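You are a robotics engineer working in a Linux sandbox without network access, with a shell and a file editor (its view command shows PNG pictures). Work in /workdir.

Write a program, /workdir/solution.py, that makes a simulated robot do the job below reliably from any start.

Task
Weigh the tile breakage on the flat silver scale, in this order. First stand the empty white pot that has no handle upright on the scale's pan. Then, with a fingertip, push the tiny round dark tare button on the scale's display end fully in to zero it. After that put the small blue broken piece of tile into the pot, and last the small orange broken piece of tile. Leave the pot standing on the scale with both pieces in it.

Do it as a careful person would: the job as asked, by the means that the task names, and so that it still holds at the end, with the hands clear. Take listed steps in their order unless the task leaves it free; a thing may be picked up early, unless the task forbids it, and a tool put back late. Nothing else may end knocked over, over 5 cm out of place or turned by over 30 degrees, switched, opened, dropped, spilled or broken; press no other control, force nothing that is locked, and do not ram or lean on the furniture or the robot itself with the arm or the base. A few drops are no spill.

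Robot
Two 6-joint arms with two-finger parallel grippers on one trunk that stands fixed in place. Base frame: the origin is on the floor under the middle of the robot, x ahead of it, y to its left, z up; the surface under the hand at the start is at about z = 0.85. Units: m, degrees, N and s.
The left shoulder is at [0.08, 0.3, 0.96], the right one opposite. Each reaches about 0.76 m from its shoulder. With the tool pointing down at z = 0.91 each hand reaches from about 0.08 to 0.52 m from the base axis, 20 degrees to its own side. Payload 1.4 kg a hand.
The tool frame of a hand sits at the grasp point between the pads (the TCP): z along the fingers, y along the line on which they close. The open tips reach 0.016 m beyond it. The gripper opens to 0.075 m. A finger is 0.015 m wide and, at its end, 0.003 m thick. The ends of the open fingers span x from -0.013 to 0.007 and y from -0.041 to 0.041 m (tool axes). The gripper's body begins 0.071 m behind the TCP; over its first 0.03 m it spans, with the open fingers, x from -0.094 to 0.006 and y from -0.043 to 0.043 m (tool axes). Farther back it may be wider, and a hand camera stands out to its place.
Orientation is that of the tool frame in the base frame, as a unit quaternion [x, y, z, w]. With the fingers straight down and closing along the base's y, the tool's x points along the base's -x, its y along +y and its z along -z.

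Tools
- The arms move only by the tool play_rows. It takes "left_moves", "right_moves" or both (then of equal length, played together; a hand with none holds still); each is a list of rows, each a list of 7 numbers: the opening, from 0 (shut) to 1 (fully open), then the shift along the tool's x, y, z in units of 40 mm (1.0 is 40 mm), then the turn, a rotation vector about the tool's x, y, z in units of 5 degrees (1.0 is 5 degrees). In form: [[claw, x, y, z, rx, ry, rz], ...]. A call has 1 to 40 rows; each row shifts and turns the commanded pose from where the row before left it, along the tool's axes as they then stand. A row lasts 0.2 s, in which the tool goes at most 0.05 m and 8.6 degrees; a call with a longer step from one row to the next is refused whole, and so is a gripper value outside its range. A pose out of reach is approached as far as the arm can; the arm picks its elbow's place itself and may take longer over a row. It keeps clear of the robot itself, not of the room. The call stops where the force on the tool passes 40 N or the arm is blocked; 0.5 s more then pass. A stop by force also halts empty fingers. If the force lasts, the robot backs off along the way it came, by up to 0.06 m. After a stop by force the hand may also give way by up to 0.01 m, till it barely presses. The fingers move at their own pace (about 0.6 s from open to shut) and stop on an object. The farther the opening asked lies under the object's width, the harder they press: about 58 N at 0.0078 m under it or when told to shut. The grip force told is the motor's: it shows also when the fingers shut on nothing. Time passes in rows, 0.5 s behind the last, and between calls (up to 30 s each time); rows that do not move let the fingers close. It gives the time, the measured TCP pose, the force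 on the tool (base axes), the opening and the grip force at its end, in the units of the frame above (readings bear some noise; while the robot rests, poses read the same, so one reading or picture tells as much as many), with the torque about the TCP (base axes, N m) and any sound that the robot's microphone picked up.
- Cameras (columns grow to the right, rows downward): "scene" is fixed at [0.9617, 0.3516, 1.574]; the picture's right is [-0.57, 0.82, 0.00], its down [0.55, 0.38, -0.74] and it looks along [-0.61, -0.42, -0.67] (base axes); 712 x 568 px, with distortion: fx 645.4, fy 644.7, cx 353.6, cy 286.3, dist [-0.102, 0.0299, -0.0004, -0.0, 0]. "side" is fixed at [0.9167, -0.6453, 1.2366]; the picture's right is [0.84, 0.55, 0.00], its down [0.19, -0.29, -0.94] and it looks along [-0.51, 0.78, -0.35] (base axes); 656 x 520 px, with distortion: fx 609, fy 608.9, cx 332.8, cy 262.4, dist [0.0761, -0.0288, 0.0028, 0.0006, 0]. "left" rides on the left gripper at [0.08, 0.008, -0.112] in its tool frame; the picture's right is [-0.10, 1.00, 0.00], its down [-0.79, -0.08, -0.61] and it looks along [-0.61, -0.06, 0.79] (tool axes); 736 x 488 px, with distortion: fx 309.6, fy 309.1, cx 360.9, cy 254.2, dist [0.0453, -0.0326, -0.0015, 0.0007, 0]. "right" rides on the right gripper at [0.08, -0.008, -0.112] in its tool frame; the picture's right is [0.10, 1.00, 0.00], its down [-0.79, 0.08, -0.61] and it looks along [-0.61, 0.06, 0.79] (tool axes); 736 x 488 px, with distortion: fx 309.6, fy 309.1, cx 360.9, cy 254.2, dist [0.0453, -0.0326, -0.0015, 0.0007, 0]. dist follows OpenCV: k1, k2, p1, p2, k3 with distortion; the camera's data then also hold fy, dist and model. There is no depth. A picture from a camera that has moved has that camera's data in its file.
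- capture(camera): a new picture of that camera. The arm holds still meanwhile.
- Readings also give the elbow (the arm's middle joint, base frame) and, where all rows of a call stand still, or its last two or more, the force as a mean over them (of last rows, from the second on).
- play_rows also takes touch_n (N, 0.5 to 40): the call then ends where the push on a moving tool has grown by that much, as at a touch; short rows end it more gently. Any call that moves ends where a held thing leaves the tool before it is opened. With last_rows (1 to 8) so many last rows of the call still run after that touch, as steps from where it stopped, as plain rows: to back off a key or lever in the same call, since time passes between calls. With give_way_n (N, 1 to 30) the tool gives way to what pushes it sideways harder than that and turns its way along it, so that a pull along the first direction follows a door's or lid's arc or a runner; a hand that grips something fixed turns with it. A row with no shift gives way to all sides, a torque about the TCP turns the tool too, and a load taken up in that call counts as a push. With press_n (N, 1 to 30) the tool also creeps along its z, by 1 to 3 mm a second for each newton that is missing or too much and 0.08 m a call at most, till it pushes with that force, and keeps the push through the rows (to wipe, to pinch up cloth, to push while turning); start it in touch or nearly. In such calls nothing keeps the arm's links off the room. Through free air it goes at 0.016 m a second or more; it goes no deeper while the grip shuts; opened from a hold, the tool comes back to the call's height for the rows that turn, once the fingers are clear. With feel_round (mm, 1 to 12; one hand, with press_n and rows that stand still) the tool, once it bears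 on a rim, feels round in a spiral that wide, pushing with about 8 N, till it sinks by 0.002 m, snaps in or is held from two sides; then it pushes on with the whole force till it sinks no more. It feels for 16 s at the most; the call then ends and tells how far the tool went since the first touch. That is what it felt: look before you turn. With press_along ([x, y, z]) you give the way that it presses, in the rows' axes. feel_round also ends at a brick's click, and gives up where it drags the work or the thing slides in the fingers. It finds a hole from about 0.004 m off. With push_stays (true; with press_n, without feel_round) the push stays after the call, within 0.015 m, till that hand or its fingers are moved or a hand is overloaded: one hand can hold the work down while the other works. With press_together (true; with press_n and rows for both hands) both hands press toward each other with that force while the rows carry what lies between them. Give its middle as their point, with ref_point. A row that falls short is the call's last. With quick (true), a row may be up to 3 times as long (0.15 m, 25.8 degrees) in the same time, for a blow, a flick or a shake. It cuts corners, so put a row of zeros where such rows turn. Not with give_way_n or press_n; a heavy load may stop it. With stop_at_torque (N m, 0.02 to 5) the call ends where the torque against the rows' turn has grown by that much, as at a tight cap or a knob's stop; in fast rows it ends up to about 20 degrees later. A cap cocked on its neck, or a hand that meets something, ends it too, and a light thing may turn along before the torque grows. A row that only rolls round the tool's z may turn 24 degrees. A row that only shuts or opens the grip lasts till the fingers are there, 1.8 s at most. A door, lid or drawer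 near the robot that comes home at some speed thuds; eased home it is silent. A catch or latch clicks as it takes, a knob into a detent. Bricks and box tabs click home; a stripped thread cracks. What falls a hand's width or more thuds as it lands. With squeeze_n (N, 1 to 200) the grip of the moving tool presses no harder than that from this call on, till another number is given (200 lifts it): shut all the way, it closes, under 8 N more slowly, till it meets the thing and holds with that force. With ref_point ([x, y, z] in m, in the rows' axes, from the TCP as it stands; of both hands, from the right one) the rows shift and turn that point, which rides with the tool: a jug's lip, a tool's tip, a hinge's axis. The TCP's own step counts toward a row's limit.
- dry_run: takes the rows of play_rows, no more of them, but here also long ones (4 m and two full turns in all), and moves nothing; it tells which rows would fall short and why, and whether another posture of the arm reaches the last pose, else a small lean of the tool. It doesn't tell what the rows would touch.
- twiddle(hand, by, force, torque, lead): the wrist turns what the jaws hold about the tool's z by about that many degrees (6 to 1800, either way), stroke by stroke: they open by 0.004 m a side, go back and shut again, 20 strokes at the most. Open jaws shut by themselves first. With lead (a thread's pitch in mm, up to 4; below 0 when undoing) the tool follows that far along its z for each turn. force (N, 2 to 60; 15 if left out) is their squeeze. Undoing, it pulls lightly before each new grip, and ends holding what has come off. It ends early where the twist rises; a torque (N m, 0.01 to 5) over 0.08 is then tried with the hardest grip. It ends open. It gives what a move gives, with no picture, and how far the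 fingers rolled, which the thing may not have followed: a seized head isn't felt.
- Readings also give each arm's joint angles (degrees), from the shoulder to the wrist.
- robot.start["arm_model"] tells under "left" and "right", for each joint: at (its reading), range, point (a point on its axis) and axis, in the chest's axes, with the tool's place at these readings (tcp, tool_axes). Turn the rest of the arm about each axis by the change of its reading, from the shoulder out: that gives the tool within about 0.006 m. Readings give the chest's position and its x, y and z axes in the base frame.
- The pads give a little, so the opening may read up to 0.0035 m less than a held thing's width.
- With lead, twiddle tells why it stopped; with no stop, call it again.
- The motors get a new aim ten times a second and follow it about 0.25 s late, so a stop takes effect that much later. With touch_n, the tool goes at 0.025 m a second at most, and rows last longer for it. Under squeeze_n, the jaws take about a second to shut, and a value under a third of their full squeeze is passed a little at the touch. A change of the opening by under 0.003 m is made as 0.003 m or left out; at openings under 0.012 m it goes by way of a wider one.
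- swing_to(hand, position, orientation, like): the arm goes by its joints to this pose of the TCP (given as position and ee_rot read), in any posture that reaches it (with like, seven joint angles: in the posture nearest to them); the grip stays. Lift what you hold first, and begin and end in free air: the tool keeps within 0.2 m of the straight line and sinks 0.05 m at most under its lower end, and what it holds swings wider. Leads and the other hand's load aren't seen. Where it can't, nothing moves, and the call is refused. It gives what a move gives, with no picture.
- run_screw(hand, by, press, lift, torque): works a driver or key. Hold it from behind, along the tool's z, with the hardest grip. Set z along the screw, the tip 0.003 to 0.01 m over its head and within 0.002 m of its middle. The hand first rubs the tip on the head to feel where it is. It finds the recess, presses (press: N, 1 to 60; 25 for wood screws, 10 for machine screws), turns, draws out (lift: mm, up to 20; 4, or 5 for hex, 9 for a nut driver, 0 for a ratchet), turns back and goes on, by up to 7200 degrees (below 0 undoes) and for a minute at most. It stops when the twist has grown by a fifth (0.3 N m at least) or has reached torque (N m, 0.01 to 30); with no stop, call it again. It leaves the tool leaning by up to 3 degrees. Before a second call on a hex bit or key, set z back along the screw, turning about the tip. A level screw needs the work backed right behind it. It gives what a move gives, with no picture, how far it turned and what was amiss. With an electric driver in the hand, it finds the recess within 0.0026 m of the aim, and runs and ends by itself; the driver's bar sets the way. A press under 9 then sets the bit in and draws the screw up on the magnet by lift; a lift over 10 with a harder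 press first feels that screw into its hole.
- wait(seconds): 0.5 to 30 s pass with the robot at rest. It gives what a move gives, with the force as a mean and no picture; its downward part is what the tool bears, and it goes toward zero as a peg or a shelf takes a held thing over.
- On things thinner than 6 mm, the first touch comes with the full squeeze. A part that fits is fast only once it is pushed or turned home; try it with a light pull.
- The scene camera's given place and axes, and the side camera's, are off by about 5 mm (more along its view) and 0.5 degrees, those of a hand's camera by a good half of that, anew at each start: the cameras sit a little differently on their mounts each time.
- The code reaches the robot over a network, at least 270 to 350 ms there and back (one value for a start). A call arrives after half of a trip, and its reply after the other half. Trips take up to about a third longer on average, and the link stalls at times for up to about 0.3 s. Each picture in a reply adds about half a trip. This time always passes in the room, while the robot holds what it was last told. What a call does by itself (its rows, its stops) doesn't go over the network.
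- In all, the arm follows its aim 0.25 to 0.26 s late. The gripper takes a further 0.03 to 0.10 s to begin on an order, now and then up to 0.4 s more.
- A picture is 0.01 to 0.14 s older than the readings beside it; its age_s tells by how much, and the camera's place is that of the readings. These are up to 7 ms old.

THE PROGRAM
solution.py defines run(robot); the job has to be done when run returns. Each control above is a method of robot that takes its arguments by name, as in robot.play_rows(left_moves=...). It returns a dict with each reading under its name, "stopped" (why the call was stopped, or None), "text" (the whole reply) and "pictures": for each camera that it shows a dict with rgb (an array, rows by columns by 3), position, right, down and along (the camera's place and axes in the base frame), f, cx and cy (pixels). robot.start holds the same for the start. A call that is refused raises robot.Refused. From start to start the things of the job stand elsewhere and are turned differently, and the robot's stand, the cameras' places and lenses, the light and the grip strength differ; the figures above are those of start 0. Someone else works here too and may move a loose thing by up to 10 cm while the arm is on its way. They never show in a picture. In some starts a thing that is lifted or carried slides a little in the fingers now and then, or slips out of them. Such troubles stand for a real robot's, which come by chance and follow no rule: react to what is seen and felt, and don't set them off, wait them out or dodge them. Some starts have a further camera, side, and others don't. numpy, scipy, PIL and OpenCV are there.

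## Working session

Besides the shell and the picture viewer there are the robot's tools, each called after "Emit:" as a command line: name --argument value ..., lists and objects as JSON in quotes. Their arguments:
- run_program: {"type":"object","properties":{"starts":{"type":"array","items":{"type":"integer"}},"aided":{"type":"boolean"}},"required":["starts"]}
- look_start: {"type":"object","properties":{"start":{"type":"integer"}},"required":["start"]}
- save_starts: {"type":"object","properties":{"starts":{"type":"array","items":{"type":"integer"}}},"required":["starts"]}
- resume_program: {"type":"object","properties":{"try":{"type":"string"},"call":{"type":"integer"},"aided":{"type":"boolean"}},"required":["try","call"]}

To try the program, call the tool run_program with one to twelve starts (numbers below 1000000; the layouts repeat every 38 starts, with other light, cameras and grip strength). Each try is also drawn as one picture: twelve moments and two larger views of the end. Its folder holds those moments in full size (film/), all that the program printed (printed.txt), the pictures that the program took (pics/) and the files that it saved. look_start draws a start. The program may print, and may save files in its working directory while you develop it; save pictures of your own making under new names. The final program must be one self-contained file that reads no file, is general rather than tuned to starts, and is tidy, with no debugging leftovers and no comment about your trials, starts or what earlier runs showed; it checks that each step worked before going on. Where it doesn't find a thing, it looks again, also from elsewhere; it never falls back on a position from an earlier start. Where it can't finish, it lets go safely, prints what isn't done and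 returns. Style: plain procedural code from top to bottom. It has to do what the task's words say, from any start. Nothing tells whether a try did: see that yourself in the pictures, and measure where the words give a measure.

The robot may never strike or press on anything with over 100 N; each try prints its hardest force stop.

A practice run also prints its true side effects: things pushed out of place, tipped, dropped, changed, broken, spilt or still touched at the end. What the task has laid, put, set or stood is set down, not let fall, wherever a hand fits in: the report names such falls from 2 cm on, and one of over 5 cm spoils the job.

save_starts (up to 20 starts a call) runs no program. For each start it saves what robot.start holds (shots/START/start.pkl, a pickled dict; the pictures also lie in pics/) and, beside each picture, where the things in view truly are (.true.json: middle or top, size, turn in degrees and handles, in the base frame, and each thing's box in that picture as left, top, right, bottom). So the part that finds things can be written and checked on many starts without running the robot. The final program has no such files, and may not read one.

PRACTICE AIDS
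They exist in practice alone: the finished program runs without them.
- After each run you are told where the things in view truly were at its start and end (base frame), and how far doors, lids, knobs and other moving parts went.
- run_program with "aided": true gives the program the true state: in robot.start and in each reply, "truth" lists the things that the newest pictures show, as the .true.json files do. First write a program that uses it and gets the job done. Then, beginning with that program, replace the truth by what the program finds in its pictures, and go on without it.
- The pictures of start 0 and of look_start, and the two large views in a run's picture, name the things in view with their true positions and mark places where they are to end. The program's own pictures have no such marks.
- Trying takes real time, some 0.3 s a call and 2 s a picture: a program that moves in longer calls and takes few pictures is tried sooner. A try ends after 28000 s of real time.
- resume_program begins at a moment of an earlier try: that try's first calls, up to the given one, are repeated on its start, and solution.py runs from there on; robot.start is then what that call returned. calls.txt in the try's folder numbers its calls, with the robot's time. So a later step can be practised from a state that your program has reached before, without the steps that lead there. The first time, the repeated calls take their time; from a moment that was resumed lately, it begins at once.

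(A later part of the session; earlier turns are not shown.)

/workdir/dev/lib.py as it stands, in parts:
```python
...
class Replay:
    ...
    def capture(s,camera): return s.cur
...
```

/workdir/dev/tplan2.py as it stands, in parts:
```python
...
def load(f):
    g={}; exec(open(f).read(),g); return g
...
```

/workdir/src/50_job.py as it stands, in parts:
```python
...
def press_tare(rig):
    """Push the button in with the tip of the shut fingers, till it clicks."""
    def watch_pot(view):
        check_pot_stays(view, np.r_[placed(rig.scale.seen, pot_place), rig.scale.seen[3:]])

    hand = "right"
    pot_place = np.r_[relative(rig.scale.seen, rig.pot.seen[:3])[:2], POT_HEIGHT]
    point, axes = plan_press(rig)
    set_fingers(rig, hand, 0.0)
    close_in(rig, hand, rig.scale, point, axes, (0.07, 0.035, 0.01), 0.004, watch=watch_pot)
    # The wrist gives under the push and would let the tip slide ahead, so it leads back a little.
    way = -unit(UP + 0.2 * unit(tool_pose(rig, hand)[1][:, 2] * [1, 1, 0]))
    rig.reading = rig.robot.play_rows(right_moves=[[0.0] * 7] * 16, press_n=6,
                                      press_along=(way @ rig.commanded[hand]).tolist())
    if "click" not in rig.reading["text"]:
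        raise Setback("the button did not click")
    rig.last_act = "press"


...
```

Emit:
run_program --starts '[411,449,487,412,409,387,403,397,388,384,399,415]' --aided false

```text
start 411: the program ran to its end; ended at 231 s after 122 calls; force stops 0; side effects: none; picture: runs/028_start411/film.png
truly, at the start (base frame, m): mixing pot middle [0.59, 0.167, 0.908], turned -103.0 degrees; kitchen scale pan top [0.608, -0.1, 0.868], turned -90.0 degrees; kitchen scale tare button middle [0.504, -0.155, 0.869], slid to -0.0 (shut 0.0, open 0.002); broken tile piece middle [0.552, -0.265, 0.859], turned -151.0 degrees; broken tile piece middle [0.613, -0.372, 0.859], turned -76.0 degrees; kitchen scale middle [0.59, -0.1, 0.859], turned -90.0 degrees; tool drawer middle [0.688, 0.425, 0.698], slid to 0.0 (shut 0.0, open 0.36); cloth drawer middle [0.688, -0.12, 0.698], slid to 0.0 (shut 0.0, open 0.36); sanding block middle [0.8, -0.42, 0.865], turned -5.0 degrees; flower tile middle [0.82, -0.2, 0.859], turned -92.0 degrees; hand mould middle [0.84, 0.27, 0.867], turned -90.0 degrees
truly, at the end (base frame, m): mixing pot middle [0.622, -0.097, 0.926], turned -143.0 degrees; kitchen scale pan top [0.608, -0.1, 0.868], turned -90.0 degrees; kitchen scale tare button middle [0.504, -0.155, 0.869], slid to -0.0 (shut 0.0, open 0.002); broken tile piece middle [0.622, -0.096, 0.899], turned 15.0 degrees
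truly, parts that move: kitchen scale tare button slides from 0 (shut) to 2 (open) mm: -0 at the start, -0 to 2 on the way, -0 at the end; tool drawer slides from 0 (shut) to 360 (open) mm: 0 at the start, 0 to 0 on the way, 0 at the end; cloth drawer slides from 0 (shut) to 360 (open) mm: 0 at the start, 0 to 0 on the way, 0 at the end; sample drawer slides from 0 (shut) to 360 (open) mm: 0 at the start, 0 to 0 on the way, 0 at the end

start 449: the program ran to its end; ended at 231 s after 125 calls; force stops 0; side effects: none; picture: runs/028_start449/film.png
truly, at the start (base frame, m): mixing pot middle [0.59, 0.167, 0.908], turned -103.0 degrees; kitchen scale pan top [0.608, -0.1, 0.868], turned -90.0 degrees; kitchen scale tare button middle [0.504, -0.155, 0.869], slid to -0.0 (shut 0.0, open 0.002); broken tile piece middle [0.552, -0.265, 0.859], turned -151.0 degrees; broken tile piece middle [0.613, -0.372, 0.859], turned -76.0 degrees; kitchen scale middle [0.59, -0.1, 0.859], turned -90.0 degrees; tool drawer middle [0.688, 0.425, 0.698], slid to 0.0 (shut 0.0, open 0.36); cloth drawer middle [0.688, -0.12, 0.698], slid to 0.0 (shut 0.0, open 0.36); sanding block middle [0.8, -0.42, 0.865], turned -5.0 degrees; flower tile middle [0.82, -0.2, 0.859], turned -92.0 degrees; hand mould middle [0.84, 0.27, 0.867], turned -90.0 degrees
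truly, at the end (base frame, m): mixing pot middle [0.617, -0.097, 0.926], turned -141.0 degrees; kitchen scale pan top [0.608, -0.1, 0.868], turned -90.0 degrees; kitchen scale tare button middle [0.504, -0.155, 0.869], slid to -0.0 (shut 0.0, open 0.002)
truly, parts that move: kitchen scale tare button slides from 0 (shut) to 2 (open) mm: -0 at the start, -0 to 2 on the way, -0 at the end; tool drawer slides from 0 (shut) to 360 (open) mm: 0 at the start, 0 to 0 on the way, 0 at the end; cloth drawer slides from 0 (shut) to 360 (open) mm: 0 at the start, 0 to 0 on the way, 0 at the end; sample drawer slides from 0 (shut) to 360 (open) mm: 0 at the start, 0 to 0 on the way, 0 at the end

start 487: the program ran to its end; ended at 228 s after 125 calls; force stops 0; side effects: none; picture: runs/028_start487/film.png
truly, at the start (base frame, m): mixing pot middle [0.59, 0.167, 0.908], turned -103.0 degrees; kitchen scale pan top [0.608, -0.1, 0.868], turned -90.0 degrees; kitchen scale tare button middle [0.504, -0.155, 0.869], slid to -0.0 (shut 0.0, open 0.002); broken tile piece middle [0.552, -0.265, 0.859], turned -151.0 degrees; broken tile piece middle [0.613, -0.372, 0.859], turned -76.0 degrees; kitchen scale middle [0.59, -0.1, 0.859], turned -90.0 degrees; tool drawer middle [0.688, 0.425, 0.698], slid to 0.0 (shut 0.0, open 0.36); cloth drawer middle [0.688, -0.12, 0.698], slid to 0.0 (shut 0.0, open 0.36); sanding block middle [0.8, -0.42, 0.865], turned -5.0 degrees; flower tile middle [0.82, -0.2, 0.859], turned -92.0 degrees; hand mould middle [0.84, 0.27, 0.867], turned -90.0 degrees
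truly, at the end (base frame, m): mixing pot middle [0.613, -0.095, 0.926], turned -139.0 degrees; kitchen scale pan top [0.608, -0.1, 0.868], turned -90.0 degrees; kitchen scale tare button middle [0.504, -0.155, 0.869], slid to -0.0 (shut 0.0, open 0.002); broken tile piece middle [0.62, -0.09, 0.899], turned 12.0 degrees
truly, parts that move: kitchen scale tare button slides from 0 (shut) to 2 (open) mm: -0 at the start, -0 to 2 on the way, -0 at the end; tool drawer slides from 0 (shut) to 360 (open) mm: 0 at the start, 0 to 0 on the way, 0 at the end; cloth drawer slides from 0 (shut) to 360 (open) mm: 0 at the start, 0 to 0 on the way, 0 at the end; sample drawer slides from 0 (shut) to 360 (open) mm: 0 at the start, 0 to 0 on the way, 0 at the end

start 412: the program ran to its end; ended at 231 s after 123 calls; force stops 0; side effects: none; picture: runs/028_start412/film.png
truly, at the start (base frame, m): mixing pot middle [0.606, 0.139, 0.908], turned -152.0 degrees; kitchen scale pan top [0.608, -0.05, 0.868], turned -90.0 degrees; kitchen scale tare button middle [0.504, -0.105, 0.869], slid to -0.0 (shut 0.0, open 0.002); broken tile piece middle [0.49, -0.249, 0.859], turned -169.0 degrees; broken tile piece middle [0.631, -0.301, 0.859], turned -57.0 degrees; kitchen scale middle [0.59, -0.05, 0.859], turned -90.0 degrees; tool drawer middle [0.688, 0.475, 0.698], slid to 0.0 (shut 0.0, open 0.36); sanding block middle [0.8, -0.37, 0.865], turned -5.0 degrees; cloth drawer middle [0.688, -0.07, 0.698], slid to 0.0 (shut 0.0, open 0.36); sample drawer middle [0.688, -0.54, 0.698], slid to 0.0 (shut 0.0, open 0.36); sponge middle [0.79, -0.5, 0.866]; hand mould middle [0.84, 0.32, 0.867], turned -90.0 degrees; flower tile middle [0.82, -0.15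, 0.859], turned -92.0 degrees
truly, at the end (base frame, m): mixing pot middle [0.609, -0.046, 0.926], turned -174.0 degrees; kitchen scale pan top [0.608, -0.05, 0.868], turned -90.0 degrees; kitchen scale tare button middle [0.504, -0.105, 0.869], slid to -0.0 (shut 0.0, open 0.002)
truly, parts that move: kitchen scale tare button slides from 0 (shut) to 2 (open) mm: -0 at the start, -0 to 2 on the way, -0 at the end; tool drawer slides from 0 (shut) to 360 (open) mm: 0 at the start, 0 to 0 on the way, 0 at the end; cloth drawer slides from 0 (shut) to 360 (open) mm: 0 at the start, 0 to 0 on the way, 0 at the end; sample drawer slides from 0 (shut) to 360 (open) mm: 0 at the start, 0 to 0 on the way, 0 at the end

start 409: the program ran to its end; ended at 232 s after 122 calls; force stops 0; side effects: none; picture: runs/028_start409/film.png
truly, at the start (base frame, m): mixing pot middle [0.467, 0.214, 0.908], turned 137.0 degrees; kitchen scale pan top [0.558, -0.05, 0.868], turned -90.0 degrees; kitchen scale tare button middle [0.454, -0.105, 0.869], slid to -0.0 (shut 0.0, open 0.002); broken tile piece middle [0.509, -0.199, 0.859], turned -112.0 degrees; broken tile piece middle [0.605, -0.368, 0.859], turned 99.0 degrees; kitchen scale middle [0.54, -0.05, 0.859], turned -90.0 degrees; sanding block middle [0.75, -0.37, 0.865], turned -5.0 degrees; cloth drawer middle [0.638, -0.07, 0.698], slid to 0.0 (shut 0.0, open 0.36); sample drawer middle [0.638, -0.54, 0.698], slid to 0.0 (shut 0.0, open 0.36); sponge middle [0.74, -0.5, 0.866]; flower tile middle [0.77, -0.15, 0.859], turned -92.0 degrees; tool drawer middle [0.638, 0.475, 0.698], slid to 0.0 (shut 0.0, open 0.36); paint brush middle [0.57, -0.7, 0.858], turned -85.0 degrees
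truly, at the end (base frame, m): mixing pot middle [0.563, -0.05, 0.926], turned 107.0 degrees; kitchen scale pan top [0.558, -0.05, 0.868], turned -90.0 degrees; kitchen scale tare button middle [0.454, -0.105, 0.869], slid to -0.0 (shut 0.0, open 0.002); broken tile piece middle [0.567, -0.052, 0.899], turned -162.0 degrees; paint brush middle [0.57, -0.7, 0.858], turned -85.0 degrees
truly, parts that move: kitchen scale tare button slides from 0 (shut) to 2 (open) mm: -0 at the start, -0 to 2 on the way, -0 at the end; cloth drawer slides from 0 (shut) to 360 (open) mm: 0 at the start, 0 to 0 on the way, 0 at the end; sample drawer slides from 0 (shut) to 360 (open) mm: 0 at the start, 0 to 0 on the way, 0 at the end; tool drawer slides from 0 (shut) to 360 (open) mm: 0 at the start, 0 to 0 on the way, 0 at the end

start 387: the program ran to its end; ended at 236 s after 127 calls; force stops 0; side effects: none; picture: runs/028_start387/film.png
truly, at the start (base frame, m): mixing pot middle [0.521, 0.167, 0.908], turned 4.0 degrees; kitchen scale pan top [0.558, -0.1, 0.868], turned -90.0 degrees; kitchen scale tare button middle [0.454, -0.155, 0.869], slid to -0.0 (shut 0.0, open 0.002); broken tile piece middle [0.512, -0.234, 0.859], turned 100.0 degrees; broken tile piece middle [0.654, -0.336, 0.859], turned 19.0 degrees; kitchen scale middle [0.54, -0.1, 0.859], turned -90.0 degrees; tool drawer middle [0.638, 0.425, 0.698], slid to 0.0 (shut 0.0, open 0.36); cloth drawer middle [0.638, -0.12, 0.698], slid to 0.0 (shut 0.0, open 0.36); sanding block middle [0.75, -0.42, 0.865], turned -5.0 degrees; flower tile middle [0.77, -0.2, 0.859], turned -92.0 degrees; hand mould middle [0.79, 0.27, 0.867], turned -90.0 degrees; sample drawer middle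 [0.638, -0.59, 0.698], slid to 0.0 (shut 0.0, open 0.36); sponge middle [0.74, -0.55, 0.866]; unpressed blue-faced cake middle [0.77, 0.5, 0.863], turned -87.0 degrees
truly, at the end (base frame, m): mixing pot middle [0.567, -0.102, 0.926], turned -23.0 degrees; kitchen scale pan top [0.558, -0.1, 0.868], turned -90.0 degrees; kitchen scale tare button middle [0.454, -0.155, 0.869], slid to -0.0 (shut 0.0, open 0.002)
truly, parts that move: kitchen scale tare button slides from 0 (shut) to 2 (open) mm: -0 at the start, -0 to 2 on the way, -0 at the end; tool drawer slides from 0 (shut) to 360 (open) mm: 0 at the start, 0 to 0 on the way, 0 at the end; cloth drawer slides from 0 (shut) to 360 (open) mm: 0 at the start, 0 to 0 on the way, 0 at the end; sample drawer slides from 0 (shut) to 360 (open) mm: 0 at the start, 0 to 0 on the way, 0 at the end

start 403: the program ran to its end; ended at 238 s after 128 calls; force stops 1, the hardest at 40 N; side effects: none; picture: runs/028_start403/film.png
truly, at the start (base frame, m): mixing pot middle [0.51, 0.237, 0.908], turned -65.0 degrees; kitchen scale pan top [0.558, -0.05, 0.868], turned -90.0 degrees; kitchen scale tare button middle [0.454, -0.105, 0.869], slid to -0.0 (shut 0.0, open 0.002); broken tile piece middle [0.573, -0.195, 0.859], turned -80.0 degrees; broken tile piece middle [0.644, -0.293, 0.859], turned -67.0 degrees; kitchen scale middle [0.54, -0.05, 0.859], turned -90.0 degrees; sanding block middle [0.75, -0.37, 0.865], turned -5.0 degrees; cloth drawer middle [0.638, -0.07, 0.698], slid to 0.0 (shut 0.0, open 0.36); sample drawer middle [0.638, -0.54, 0.698], slid to 0.0 (shut 0.0, open 0.36); sponge middle [0.74, -0.5, 0.866]; flower tile middle [0.77, -0.15, 0.859], turned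 -92.0 degrees; tool drawer middle [0.638, 0.475, 0.698], slid to 0.0 (shut 0.0, open 0.36); paint brush middle [0.57, -0.7, 0.858], turned -85.0 degrees
truly, at the end (base frame, m): mixing pot middle [0.558, -0.05, 0.926], turned -99.0 degrees; kitchen scale tare button middle [0.454, -0.105, 0.869], slid to -0.0 (shut 0.0, open 0.002); paint brush middle [0.57, -0.7, 0.858], turned -85.0 degrees
truly, parts that move: kitchen scale tare button slides from 0 (shut) to 2 (open) mm: -0 at the start, -0 to 2 on the way, -0 at the end; cloth drawer slides from 0 (shut) to 360 (open) mm: 0 at the start, 0 to 0 on the way, 0 at the end; sample drawer slides from 0 (shut) to 360 (open) mm: 0 at the start, 0 to 0 on the way, 0 at the end; tool drawer slides from 0 (shut) to 360 (open) mm: 0 at the start, 0 to 0 on the way, 0 at the end
Setback: stopped in row 1 (right hand): the force on the tool passed its limit at 40 N (the readings are from after the stop); the commanded pose is now the measured one

start 397: the program ran to its end; ended at 220 s after 120 calls; force stops 0; side effects: none; picture: runs/028_start397/film.png
truly, at the start (base frame, m): mixing pot middle [0.523, 0.214, 0.908], turned -88.0 degrees; kitchen scale pan top [0.608, -0.05, 0.868], turned -90.0 degrees; kitchen scale tare button middle [0.504, -0.105, 0.869], slid to -0.0 (shut 0.0, open 0.002); broken tile piece middle [0.531, -0.297, 0.859], turned -132.0 degrees; broken tile piece middle [0.688, -0.308, 0.859], turned 30.0 degrees; kitchen scale middle [0.59, -0.05, 0.859], turned -90.0 degrees; sanding block middle [0.8, -0.37, 0.865], turned -5.0 degrees; cloth drawer middle [0.688, -0.07, 0.698], slid to 0.0 (shut 0.0, open 0.36); sample drawer middle [0.688, -0.54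, 0.698], slid to 0.0 (shut 0.0, open 0.36); sponge middle [0.79, -0.5, 0.866]; flower tile middle [0.82, -0.15, 0.859], turned -92.0 degrees
truly, at the end (base frame, m): mixing pot middle [0.615, -0.05, 0.926], turned -116.0 degrees; kitchen scale pan top [0.608, -0.05, 0.868], turned -90.0 degrees; kitchen scale tare button middle [0.504, -0.105, 0.869], slid to -0.0 (shut 0.0, open 0.002)
truly, parts that move: kitchen scale tare button slides from 0 (shut) to 2 (open) mm: -0 at the start, -0 to 2 on the way, -0 at the end; cloth drawer slides from 0 (shut) to 360 (open) mm: 0 at the start, 0 to 0 on the way, 0 at the end; sample drawer slides from 0 (shut) to 360 (open) mm: 0 at the start, 0 to 0 on the way, 0 at the end; tool drawer slides from 0 (shut) to 360 (open) mm: 0 at the start, 0 to 0 on the way, 0 at the end

start 388: the program ran to its end; ended at 225 s after 126 calls; force stops 0; side effects: none; picture: runs/028_start388/film.png
truly, at the start (base frame, m): mixing pot middle [0.515, 0.182, 0.908], turned -26.0 degrees; kitchen scale pan top [0.558, -0.1, 0.868], turned -90.0 degrees; kitchen scale tare button middle [0.454, -0.155, 0.869], slid to -0.0 (shut 0.0, open 0.002); broken tile piece middle [0.598, -0.261, 0.859], turned 17.0 degrees; broken tile piece middle [0.628, -0.349, 0.859], turned -137.0 degrees; kitchen scale middle [0.54, -0.1, 0.859], turned -90.0 degrees; tool drawer middle [0.638, 0.425, 0.698], slid to 0.0 (shut 0.0, open 0.36); cloth drawer middle [0.638, -0.12, 0.698], slid to 0.0 (shut 0.0, open 0.36); sanding block middle [0.75, -0.42, 0.865], turned -5.0 degrees; flower tile middle [0.77, -0.2, 0.859], turned -92.0 degrees; hand mould middle [0.79, 0.27, 0.867], turned -90.0 degrees; sample drawer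 middle [0.638, -0.59, 0.698], slid to 0.0 (shut 0.0, open 0.36); unpressed blue-faced cake middle [0.77, 0.5, 0.863], turned -87.0 degrees; sponge middle [0.74, -0.55, 0.866]
truly, at the end (base frame, m): mixing pot middle [0.563, -0.101, 0.926], turned -59.0 degrees; kitchen scale pan top [0.558, -0.1, 0.868], turned -90.0 degrees; kitchen scale tare button middle [0.454, -0.155, 0.869], slid to -0.0 (shut 0.0, open 0.002); broken tile piece middle [0.559, -0.103, 0.899], turned -154.0 degrees
truly, parts that move: kitchen scale tare button slides from 0 (shut) to 2 (open) mm: -0 at the start, -0 to 2 on the way, -0 at the end; tool drawer slides from 0 (shut) to 360 (open) mm: 0 at the start, 0 to 0 on the way, 0 at the end; cloth drawer slides from 0 (shut) to 360 (open) mm: 0 at the start, 0 to 0 on the way, 0 at the end; sample drawer slides from 0 (shut) to 360 (open) mm: 0 at the start, 0 to 0 on the way, 0 at the end

start 384: the program ran to its end; ended at 1423 s after 635 calls; force stops 0; side effects: mix pot tipped; picture: runs/028_start384/film.png
truly, at the start (base frame, m): mixing pot middle [0.516, 0.225, 0.908], turned 84.0 degrees; kitchen scale pan top [0.558, 0.0, 0.868], turned -90.0 degrees; kitchen scale tare button middle [0.454, -0.055, 0.869], slid to -0.0 (shut 0.0, open 0.002); broken tile piece middle [0.463, -0.155, 0.859], turned 10.0 degrees; broken tile piece middle [0.631, -0.169, 0.859], turned 74.0 degrees; kitchen scale middle [0.54, 0.0, 0.859], turned -90.0 degrees; sanding block middle [0.75, -0.32, 0.865], turned -5.0 degrees; sample drawer middle [0.638, -0.49, 0.698], slid to 0.0 (shut 0.0, open 0.36); sponge middle [0.74, -0.45, 0.866]; paint brush middle [0.57, -0.65, 0.858], turned -85.0 degrees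; cloth drawer middle [0.638, -0.02, 0.698], slid to 0.0 (shut 0.0, open 0.36); flower tile middle [0.77, -0.1, 0.859], turned -92.0 degrees; tool drawer middle [0.638, 0.525, 0.698], slid to 0.0 (shut 0.0, open 0.36)
truly, at the end (base frame, m): mixing pot middle [0.682, 0.036, 0.909], turned 121.0 degrees; kitchen scale pan top [0.558, 0.0, 0.868], turned -90.0 degrees; kitchen scale tare button middle [0.454, -0.055, 0.869], slid to -0.0 (shut 0.0, open 0.002); broken tile piece middle [0.463, -0.155, 0.859], turned 10.0 degrees; broken tile piece middle [0.631, -0.169, 0.859], turned 74.0 degrees; paint brush middle [0.57, -0.65, 0.858], turned -85.0 degrees
truly, parts that move: kitchen scale tare button slides from 0 (shut) to 2 (open) mm: -0 at the start, -0 to -0 on the way, -0 at the end; sample drawer slides from 0 (shut) to 360 (open) mm: 0 at the start, 0 to 0 on the way, 0 at the end; cloth drawer slides from 0 (shut) to 360 (open) mm: 0 at the start, 0 to 0 on the way, 0 at the end; tool drawer slides from 0 (shut) to 360 (open) mm: 0 at the start, 0 to 0 on the way, 0 at the end
Setback: the pot is no longer where it was
Setback: the pot is not to be seen in the hand
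Setback: the pot is nowhere to be seen
Setback: the pot is nowhere to be seen
Setback: the pot is nowhere to be seen
Setback: the pot is nowhere to be seen
Setback: the pot is nowhere to be seen
Setback: the pot is nowhere to be seen
Setback: the pot is nowhere to be seen
Setback: the pot is nowhere to be seen
Setback: the pot is nowhere to be seen
Setback: the pot is nowhere to be seen
Setback: the pot is nowhere to be seen
Setback: the pot is nowhere to be seen
Setback: the pot is nowhere to be seen
Not done: stand the pot on the scale; zero the scale; put the blue piece into the pot; put the orange piece into the pot

start 399: the program ran to its end; ended at 234 s after 131 calls; force stops 0; side effects: none; picture: runs/028_start399/film.png
truly, at the start (base frame, m): mixing pot middle [0.596, 0.229, 0.908], turned -69.0 degrees; kitchen scale pan top [0.608, -0.05, 0.868], turned -90.0 degrees; kitchen scale tare button middle [0.504, -0.105, 0.869], slid to -0.0 (shut 0.0, open 0.002); broken tile piece middle [0.578, -0.252, 0.859], turned 180.0 degrees; broken tile piece middle [0.688, -0.262, 0.859], turned 158.0 degrees; kitchen scale middle [0.59, -0.05, 0.859], turned -90.0 degrees; tool drawer middle [0.688, 0.475, 0.698], slid to 0.0 (shut 0.0, open 0.36); sanding block middle [0.8, -0.37, 0.865], turned -5.0 degrees; cloth drawer middle [0.688, -0.07, 0.698], slid to 0.0 (shut 0.0, open 0.36); sample drawer middle [0.688, -0.54, 0.698], slid to 0.0 (shut 0.0, open 0.36); sponge middle [0.79, -0.5, 0.866]; hand mould middle [0.84, 0.32, 0.867], turned -90.0 degrees; flower tile middle [0.82, -0.15, 0.859], turned -92.0 degrees
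truly, at the end (base frame, m): mixing pot middle [0.617, -0.048, 0.926], turned -94.0 degrees; kitchen scale tare button middle [0.504, -0.105, 0.869], slid to -0.0 (shut 0.0, open 0.002); broken tile piece middle [0.616, -0.051, 0.899], turned -159.0 degrees
truly, parts that move: kitchen scale tare button slides from 0 (shut) to 2 (open) mm: -0 at the start, -0 to 2 on the way, -0 at the end; tool drawer slides from 0 (shut) to 360 (open) mm: 0 at the start, 0 to 0 on the way, 0 at the end; cloth drawer slides from 0 (shut) to 360 (open) mm: 0 at the start, 0 to 0 on the way, 0 at the end; sample drawer slides from 0 (shut) to 360 (open) mm: 0 at the start, 0 to 0 on the way, 0 at the end

start 415: the program ran to its end; ended at 280 s after 159 calls; force stops 0; side effects: none; picture: runs/028_start415/film.png
truly, at the start (base frame, m): mixing pot middle [0.503, 0.227, 0.908], turned -173.0 degrees; kitchen scale pan top [0.558, 0.0, 0.868], turned -90.0 degrees; kitchen scale tare button middle [0.454, -0.055, 0.869], slid to -0.0 (shut 0.0, open 0.002); broken tile piece middle [0.491, -0.146, 0.859], turned -161.0 degrees; broken tile piece middle [0.63, -0.296, 0.859], turned 46.0 degrees; kitchen scale middle [0.54, 0.0, 0.859], turned -90.0 degrees; sanding block middle [0.75, -0.32, 0.865], turned -5.0 degrees; sample drawer middle [0.638, -0.49, 0.698], slid to 0.0 (shut 0.0, open 0.36); sponge middle [0.74, -0.45, 0.866]; paint brush middle [0.57, -0.65, 0.858], turned -85.0 degrees; cloth drawer middle [0.638, -0.02, 0.698], slid to 0.0 (shut 0.0, open 0.36); flower tile middle [0.77, -0.1, 0.859], turned -92.0 degrees; tool drawer middle [0.638, 0.525, 0.698], slid to 0.0 (shut 0.0, open 0.36)
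truly, at the end (base frame, m): mixing pot middle [0.561, 0.003, 0.926], turned 154.0 degrees; kitchen scale tare button middle [0.454, -0.055, 0.869], slid to -0.0 (shut 0.0, open 0.002); broken tile piece middle [0.566, -0.008, 0.881], turned -156.0 degrees; broken tile piece middle [0.553, 0.018, 0.894], turned 26.0 degrees; paint brush middle [0.57, -0.65, 0.858], turned -85.0 degrees
truly, parts that move: kitchen scale tare button slides from 0 (shut) to 2 (open) mm: -0 at the start, -0 to 2 on the way, -0 at the end; sample drawer slides from 0 (shut) to 360 (open) mm: 0 at the start, 0 to 0 on the way, 0 at the end; cloth drawer slides from 0 (shut) to 360 (open) mm: 0 at the start, 0 to 0 on the way, 0 at the end; tool drawer slides from 0 (shut) to 360 (open) mm: 0 at the start, 0 to 0 on the way, 0 at the end
Setback: the pot is no longer where it was
```

```bash
cd /workdir && python3 - <<'E'
import cv2,numpy as np,glob
fs=sorted(glob.glob('runs/028_start384/pics/*.png'))
fs=[f for f in fs if 5<int(f.split('/')[-1][:3])<75]
print([f.split('/')[-1][:-4] for f in fs])
t=[]
for f in [f for f in fs if 'left' in f or 'right' in f][2:14]:
    im=cv2.resize(cv2.rotate(cv2.imread(f),cv2.ROTATE_180)[40:488,60:676],None,fx=0.65,fy=0.65,interpolation=cv2.INTER_AREA)
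    cv2.putText(im,f.split('/')[-1][:-4],(5,20),0,0.6,(0,255,255),2); t.append(im)
while len(t)%4: t.append(t[0]*0)
cv2.imwrite('dev/m1.png',np.vstack([np.hstack(t[i:i+4]) for i in range(0,len(t),4)]))
E
sed -n 12,62p runs/028_start384/calls.txt | tr '\n' ';' | sed 's/play_rows/p/g; s/capture/C/g'; ls runs/028_start384/film
```

```text
['009_scene', '010_side', '013_right', '014_right', '017_left', '022_left', '025_left', '029_left', '039_right', '044_right', '053_right', '059_right', '065_right', '071_left']
12 51.4 s p;13 51.8 s C;14 55.1 s p;15 57.1 s p;16 58.4 s p;17 58.8 s C;18 60.4 s p;19 61.5 s p;20 61.9 s C;21 63.7 s p;22 65.0 s p;23 65.3 s C;24 67.1 s p;25 68.4 s p;26 69.5 s p;27 72.6 s p;28 74.5 s p;29 75.7 s p;30 79.3 s p;31 79.7 s C;32 83.1 s p;33 84.4 s p;34 85.5 s p;35 85.9 s C;36 89.4 s p;37 90.8 s p;38 92.1 s p;39 93.2 s p;40 96.0 s p;41 100.8 s p;42 101.2 s C;43 107.0 s p;44 108.4 s p;45 110.3 s p;46 110.7 s C;47 112.5 s p;48 114.2 s p;49 116.7 s p;50 118.2 s p;51 118.6 s C;52 125.0 s p;53 126.3 s p;54 127.4 s p;55 128.5 s p;56 128.9 s C;57 131.9 s p;58 133.8 s p;59 135.1 s p;60 136.4 s p;61 136.8 s C;62 138.8 s p;00_0s.png
01_70s.png
02_125s.png
03_200s.png
04_316s.png
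05_469s.png
06_666s.png
07_764s.png
08_906s.png
09_1053s.png
10_1251s.png
11_1423s.png
```

View /workdir/dev/m1.png

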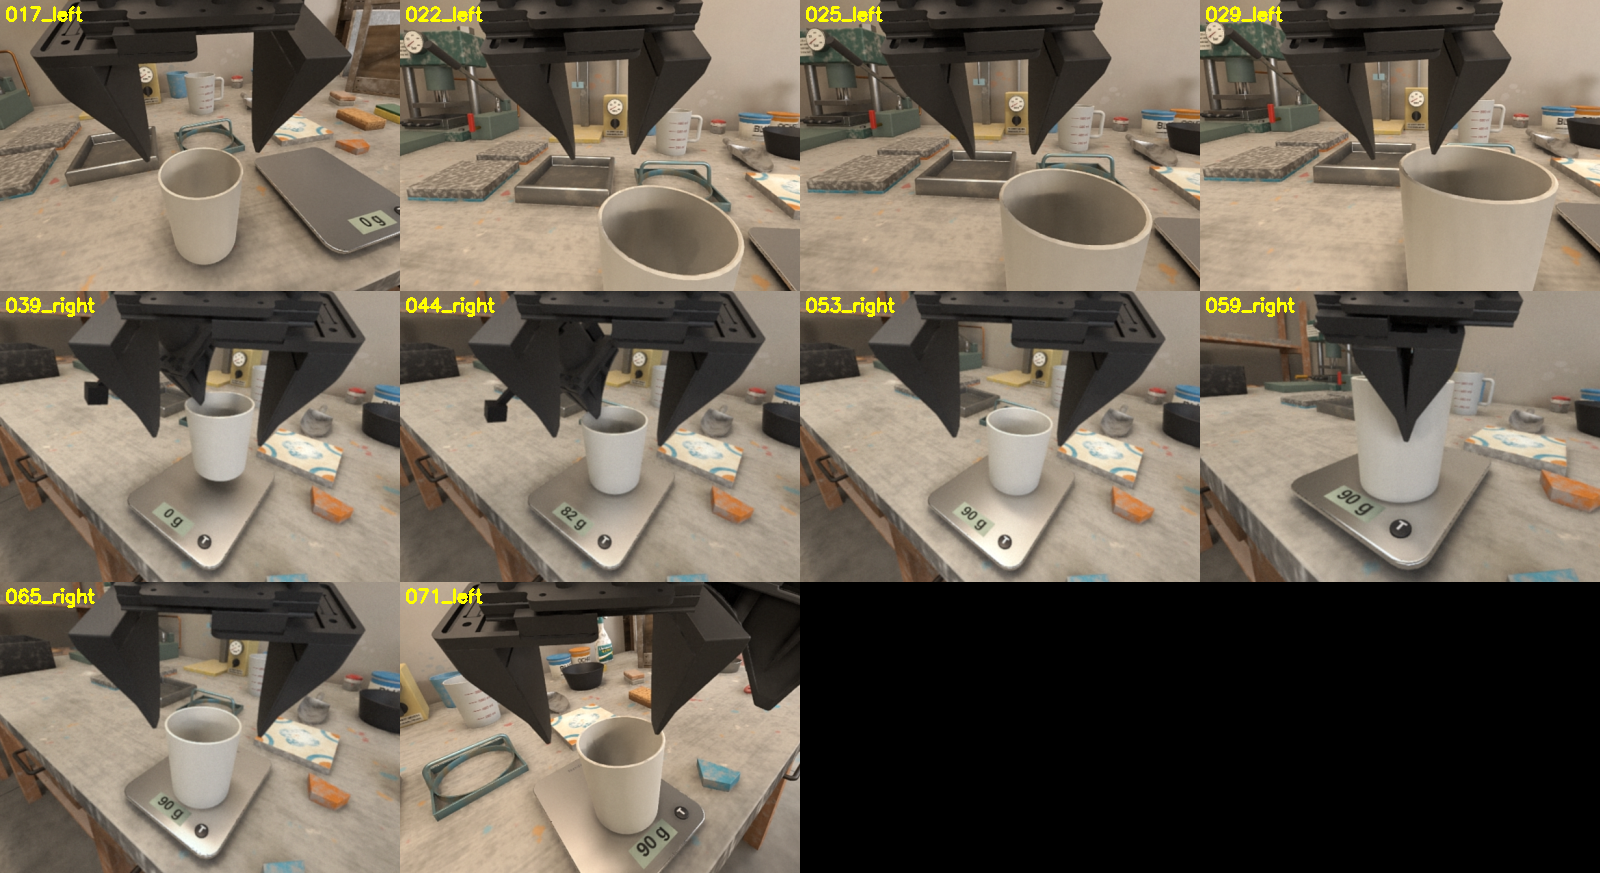

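View /workdir/runs/028_start384/film.png

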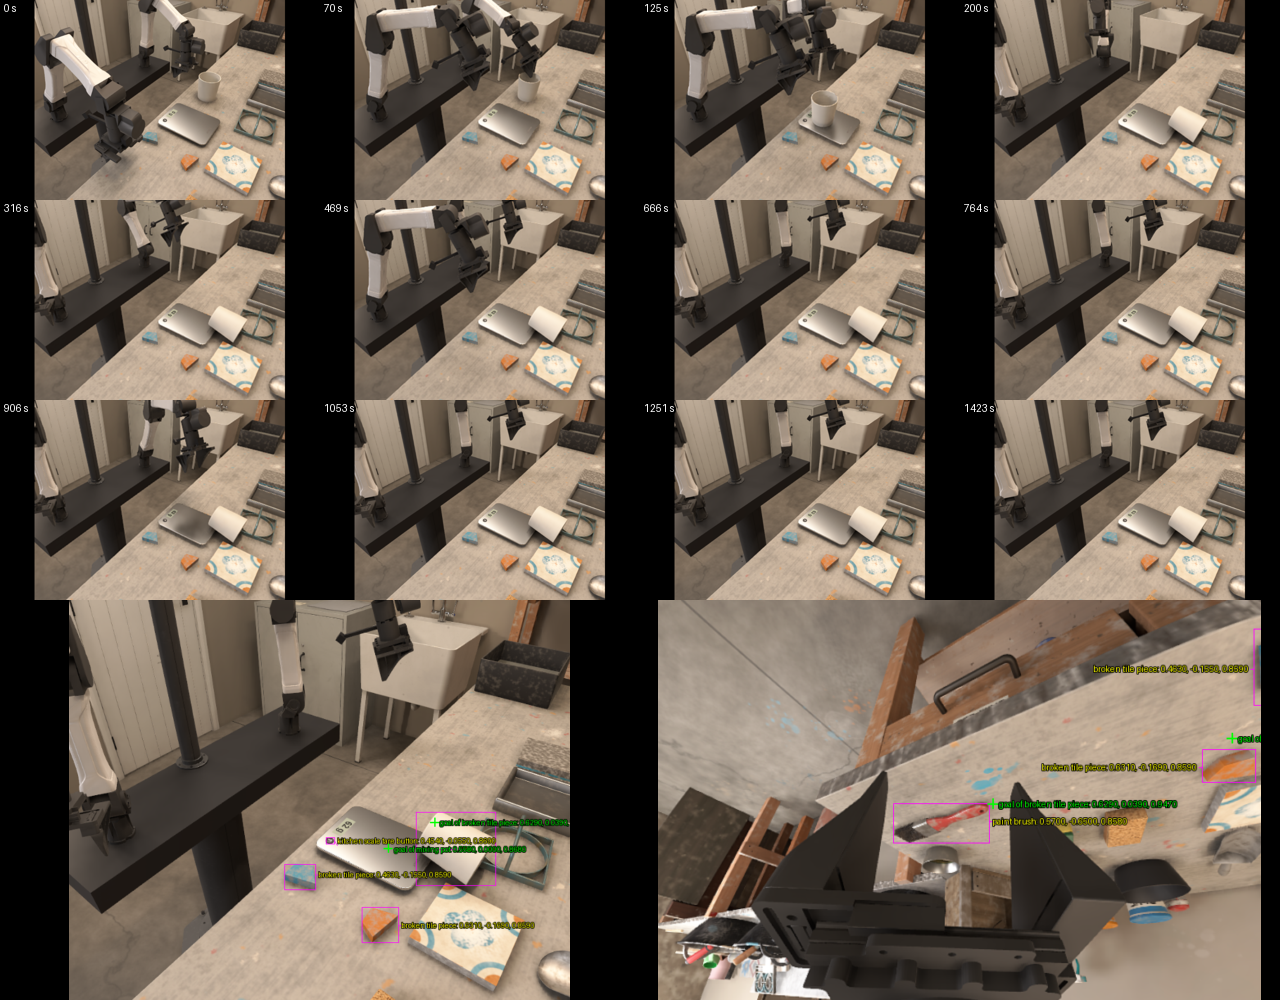

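```bash
cd /workdir && python3 - <<'E'
import cv2,numpy as np,glob,json
fs=sorted(glob.glob('runs/028_start384/pics/*.png'))
fs=[f for f in fs if 70<int(f.split('/')[-1][:3])<125]
print([f.split('/')[-1][:-4] for f in fs])
t=[]
for f in [f for f in fs if 'left' in f or 'right' in f][:9]:
    im=cv2.resize(cv2.rotate(cv2.imread(f),cv2.ROTATE_180)[40:488,60:676],None,fx=0.85,fy=0.85,interpolation=cv2.INTER_AREA)
    cv2.putText(im,f.split('/')[-1][:-4],(5,20),0,0.6,(0,255,255),2); t.append(im)
    print(f[-13:],json.load(open(f[:-4]+'.json'))['position'])
while len(t)%3: t.append(t[0]*0)
cv2.imwrite('dev/m1.png',np.vstack([np.hstack(t[i:i+3]) for i in range(0,len(t),3)]))
E
sed -n 56,90p runs/028_start384/calls.txt | tr '\n' ';' | sed 's/play_rows/p/g; s/capture/C/g'
```

```text
['071_left', '077_left', '083_left', '086_left', '094_right', '099_right', '102_left', '107_scene', '108_side', '110_left', '112_left', '115_left', '117_left', '120_left', '122_left', '124_left']
/071_left.png [0.3557, 0.1196, 1.1195]
/077_left.png [0.3906, 0.0871, 1.0885]
/083_left.png [0.3971, 0.0881, 1.0556]
/086_left.png [0.396, 0.0871, 1.0304]
094_right.png [0.3174, -0.1526, 1.1185]
099_right.png [0.3176, -0.1523, 1.1185]
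/102_left.png [0.3541, 0.1221, 1.1219]
/110_left.png [0.4391, 0.3372, 1.0872]
/112_left.png [0.458, 0.2209, 1.0675]
56 128.9 s C;57 131.9 s p;58 133.8 s p;59 135.1 s p;60 136.4 s p;61 136.8 s C;62 138.8 s p;63 139.9 s p;64 140.9 s p;65 142.1 s p;66 142.4 s C;67 144.3 s p;68 145.6 s p;69 146.0 s C;70 147.7 s p;71 149.0 s p;72 152.4 s p;73 154.4 s p;74 156.4 s p;75 156.8 s C;76 160.1 s p;77 162.0 s p;78 166.9 s p;79 167.3 s C;80 173.7 s p;81 175.1 s p;82 175.4 s C;83 180.7 s p;84 182.0 s p;85 186.1 s p;86 186.4 s C;87 187.1 s C;88 191.8 s p;89 192.2 s C;90 195.2 s p;
```

View /workdir/dev/m1.png

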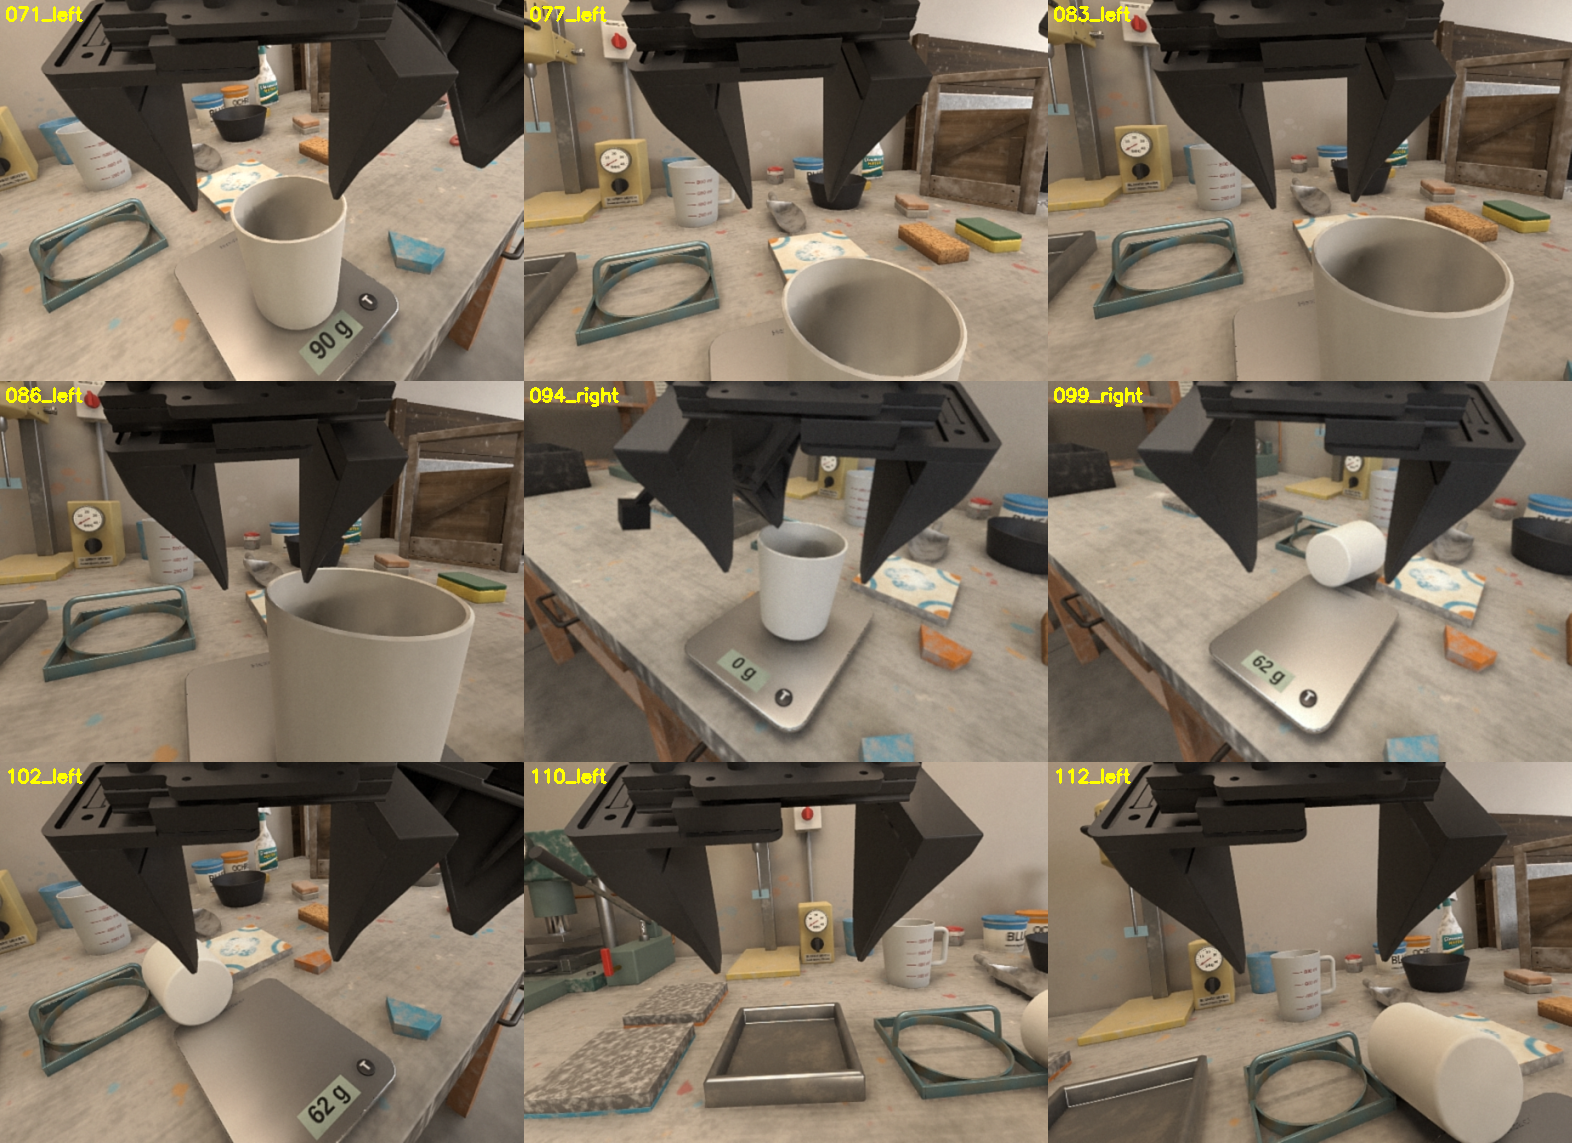

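```bash
cd /workdir && cat > solution.py <<'E'
def run(robot):
    r = robot.start
    print({k: r.get(k) for k in ("t", "left_finger_gap", "left_gripper_force", "left_position", "left_wrist_force")})
    print(r["text"][-400:])
    r = robot.wait(seconds=0.5)
    print({k: r.get(k) for k in ("t", "left_finger_gap", "left_gripper_force", "left_position", "left_wrist_force")})
    robot.capture(camera="left")
E
python3 - <<'E'
import pickle,glob,numpy as np
from collections import Counter
held=Counter(); empty=Counter(); seqs=[]
for f in sorted(glob.glob('/workdir/runs/02[0-7]_*/log.pkl'))+sorted(glob.glob('/workdir/runs/01[0-6]_*/log.pkl')):
    try: L=pickle.load(open(f,'rb'))
    except Exception: continue
    s=[]
    for n,k,r in L:
        if n!='play_rows': continue
        if 'left_moves' in k:
            if k['left_moves'][0][0]==0: s.append(round(r['left_finger_gap']*1e4)); held[s[-1]]+=1
            elif s: seqs.append((f.split('/')[3],s)); s=[]
        elif k['right_moves'][0][0]==0 and r['right_finger_gap']<0.01: empty[round(r['right_finger_gap']*1e4)]+=1
print('left shut',sorted(held.items())); print('right shut',sorted(empty.items()))
print(len(seqs)); [print(n,s) for n,s in seqs if min(s)<27 or max(s)-min(s)>6]
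E
```

```text
left shut [(0, 2), (31, 5), (32, 6), (33, 4), (34, 25), (36, 5), (37, 3), (38, 8), (40, 19), (41, 8), (42, 41), (43, 14), (44, 35), (45, 10), (46, 31), (47, 8), (48, 84), (49, 28), (50, 44), (51, 42), (52, 48), (53, 30), (54, 21), (55, 11), (56, 45), (57, 12), (59, 20), (61, 22), (62, 14), (63, 9), (65, 22), (66, 14), (67, 25), (68, 20), (69, 10), (70, 1), (72, 16)]
right shut [(0, 764)]
86
021_start222 [57, 57, 53, 48, 48, 48, 48, 48, 48, 48]
021_start225 [52, 52, 52, 44, 44, 44, 44, 44]
010_start17 [61, 38, 34, 34, 0, 0]
011_start32 [68, 68, 68, 56, 56, 56, 56, 56, 56, 56, 56]
011_start34 [44, 44, 44, 40, 40, 36, 36, 36, 36, 36]
011_start34 [40, 40, 40, 32, 32, 32, 32, 32, 32]
012_start34 [52, 44, 40, 40, 40, 40, 40, 40]
013_start27 [48, 42, 42, 42, 42, 42, 42, 42, 42, 33, 33, 33, 33]
```

Emit:
resume_program --try "028_start384" --call 74 --aided true

```text
start 384: the program ran to its end; ended at 159 s after 2 calls; force stops 0; side effects: mix pot is still touched; picture: runs/029_start384/film.png
truly, at the start (base frame, m): mixing pot middle [0.516, 0.225, 0.908], turned 84.0 degrees; kitchen scale pan top [0.558, 0.0, 0.868], turned -90.0 degrees; kitchen scale tare button middle [0.454, -0.055, 0.869], slid to -0.0 (shut 0.0, open 0.002); broken tile piece middle [0.463, -0.155, 0.859], turned 10.0 degrees; broken tile piece middle [0.631, -0.169, 0.859], turned 74.0 degrees; kitchen scale middle [0.54, 0.0, 0.859], turned -90.0 degrees; sanding block middle [0.75, -0.32, 0.865], turned -5.0 degrees; sample drawer middle [0.638, -0.49, 0.698], slid to 0.0 (shut 0.0, open 0.36); sponge middle [0.74, -0.45, 0.866]; paint brush middle [0.57, -0.65, 0.858], turned -85.0 degrees; cloth drawer middle [0.638, -0.02, 0.698], slid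 to 0.0 (shut 0.0, open 0.36); flower tile middle [0.77, -0.1, 0.859], turned -92.0 degrees; tool drawer middle [0.638, 0.525, 0.698], slid to 0.0 (shut 0.0, open 0.36)
truly, at the end (base frame, m): mixing pot middle [0.548, -0.005, 0.938], turned 64.0 degrees; kitchen scale pan top [0.558, 0.0, 0.868], turned -90.0 degrees; kitchen scale tare button middle [0.454, -0.055, 0.869], slid to -0.0 (shut 0.0, open 0.002); broken tile piece middle [0.463, -0.155, 0.859], turned 10.0 degrees; broken tile piece middle [0.631, -0.169, 0.859], turned 74.0 degrees; kitchen scale middle [0.54, 0.0, 0.859], turned -90.0 degrees; ring stencil middle [0.78, 0.15, 0.883], turned -86.0 degrees; flower tile middle [0.77, -0.1, 0.859], turned -92.0 degrees; cloth drawer middle [0.638, -0.02, 0.698], slid to 0.0 (shut 0.0, open 0.36); hand mould middle [0.79, 0.37, 0.867], turned -90.0 degrees; sanding block middle [0.75, -0.32, 0.865], turned -5.0 degrees
truly, parts that move: kitchen scale tare button slides from 0 (shut) to 2 (open) mm: -0 at the start, -0 to -0 on the way, -0 at the end; sample drawer slides from 0 (shut) to 360 (open) mm: 0 at the start, 0 to 0 on the way, 0 at the end; cloth drawer slides from 0 (shut) to 360 (open) mm: 0 at the start, 0 to 0 on the way, 0 at the end; tool drawer slides from 0 (shut) to 360 (open) mm: 0 at the start, 0 to 0 on the way, 0 at the end
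{'t': 156.4, 'left_finger_gap': 0.0019, 'left_gripper_force': 29.4, 'left_position': [0.5597, 0.049, 1.0003], 'left_wrist_force': [-6.7, 3.2, -3.8]}
208]
right_wrist_force: [-3.2, -2.8, -1.6]
right_wrist_torque: [-0.09, 0.07, -0.05]
right_finger_gap: 0.0749
right_gripper_force: 0.1
right_joint angles: [31.1, 21.7, 0.0, 63.2, 70.2, 90.2, 0.5]
right_elbow: [0.1611, -0.239, 1.205]
left joints allow a turn about the tool's z of: [130.0, -100.0]
chest position: [-0.0001, -0.0001, 0.96]
chest axes: [[1.0, 0.0, 0.0], [0.0, 1.0, 0.0], [0.0, 0.0, 1.0]]
{'t': 157.8, 'left_finger_gap': 0.0019, 'left_gripper_force': 29.2, 'left_position': [0.5598, 0.049, 1.0003], 'left_wrist_force': [-6.3, 3.6, -4.0]}
```

```bash
cd /workdir && cp dev/final_v2.py solution.py && python3 - <<'E'
import pickle,glob,numpy as np
for f in sorted(glob.glob('/workdir/runs/0*/log.pkl')):
    try: L=pickle.load(open(f,'rb'))
    except Exception: continue
    s=[]; z0=None; potz=None
    for n,k,r in L:
        if n=='play_rows' and 'left_moves' in k and k['left_moves'][0][0]>0:
            if s:
                g=[x[0] for x in s]
                if max(g)-min(g)>6: print(f.split('/')[3],' '.join('%d/%+d%s'%(a,b,'' if c is None else '(%+d)'%c) for a,b,c in s))
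            s=[]
        elif n=='play_rows' and 'left_moves' in k:
            if not s: z0=r['left_position'][2]
            s.append([round(r['left_finger_gap']*1e4),round((r['left_position'][2]-z0)*1000),None])
        if s and r.get('truth'):
            p=[t for t in r['truth'] if 'pot' in t['name']]
            if p and n=='capture': s[-1][2]=round((p[0]['centre'][2]-0.908)*1000)
E
ls runs/028_start403/pics | grep png | tr '\n' ' '; python3 dev/grips.py '028_start4[01]*'; sed -n 66,100p runs/028_start403/calls.txt | tr '\n' ';' | sed 's/play_rows/p/g; s/capture/C/g'
```

```text
000_left.png 000_right.png 000_scene.png 000_side.png 009_scene.png 010_side.png 013_right.png 014_right.png 017_left.png 022_left.png 025_left.png 029_left.png 038_right.png 044_right.png 053_right.png 058_right.png 062_right.png 065_right.png 073_right.png 075_right.png 079_right.png 082_right.png 088_right.png 092_right.png 095_right.png 098_right.png 104_right.png 105_scene.png 106_side.png 108_right.png 112_right.png 120_right.png 122_right.png 126_right.png 129_right.png 135_right.png 138_right.png 140_right.png 143_right.png 149_right.png 150_scene.png 151_side.png 403 082 blue q0.77 tip [-5 -7 -5] close dir   28 tilt  20 heading x -0.4
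403 129 oran q0.82 tip [ -5 -11  -6] close dir   17 tilt  38 heading x -0.2
409 086 blue q0.71 tip [ 9  1 -9] close dir   90 tilt  20 heading x -0.9
409 120 oran q0.75 tip [12  1 -8] close dir  101 tilt  35 heading x -0.8
411 086 blue q0.72 tip [10  2 -8] close dir   90 tilt  21 heading x -0.9
411 121 oran q0.69 tip [12 -2 -4] close dir  100 tilt  43 heading x +0.7
412 085 blue q0.74 tip [ 9  2 -8] close dir   91 tilt  20 heading x -0.9
412 123 oran q0.65 tip [17  1 -4] close dir  101 tilt  43 heading x +0.7
415 126 blue q0.68 tip [ 7  1 -8] close dir   90 tilt  21 heading x -0.9
415 161 oran q0.58 tip [11 -2 -6] close dir   89 tilt  39 heading x +0.8
66 140.3 s C;67 141.7 s p;68 143.9 s p;69 145.3 s p;70 147.9 s p;71 148.2 s C;72 150.7 s p;73 151.9 s p;74 152.2 s C;75 153.9 s p;76 154.9 s p;77 155.2 s C;78 157.2 s p;79 158.3 s p;80 158.6 s C;81 160.9 s p;82 162.3 s p;83 163.9 s p;84 166.2 s p;85 166.4 s C;86 168.3 s C;87 168.8 s C;88 171.6 s p;89 171.9 s C;90 176.3 s p;91 178.5 s p;92 178.8 s C;93 180.9 s p;94 182.1 s p;95 183.4 s p;96 184.8 s p;97 187.3 s p;98 190.6 s p;99 190.9 s C;100 195.2 s p;Traceback (most recent call last):
  File "<stdin>", line 6, in <module>
ValueError: not enough values to unpack (expected 3, got 2)
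```

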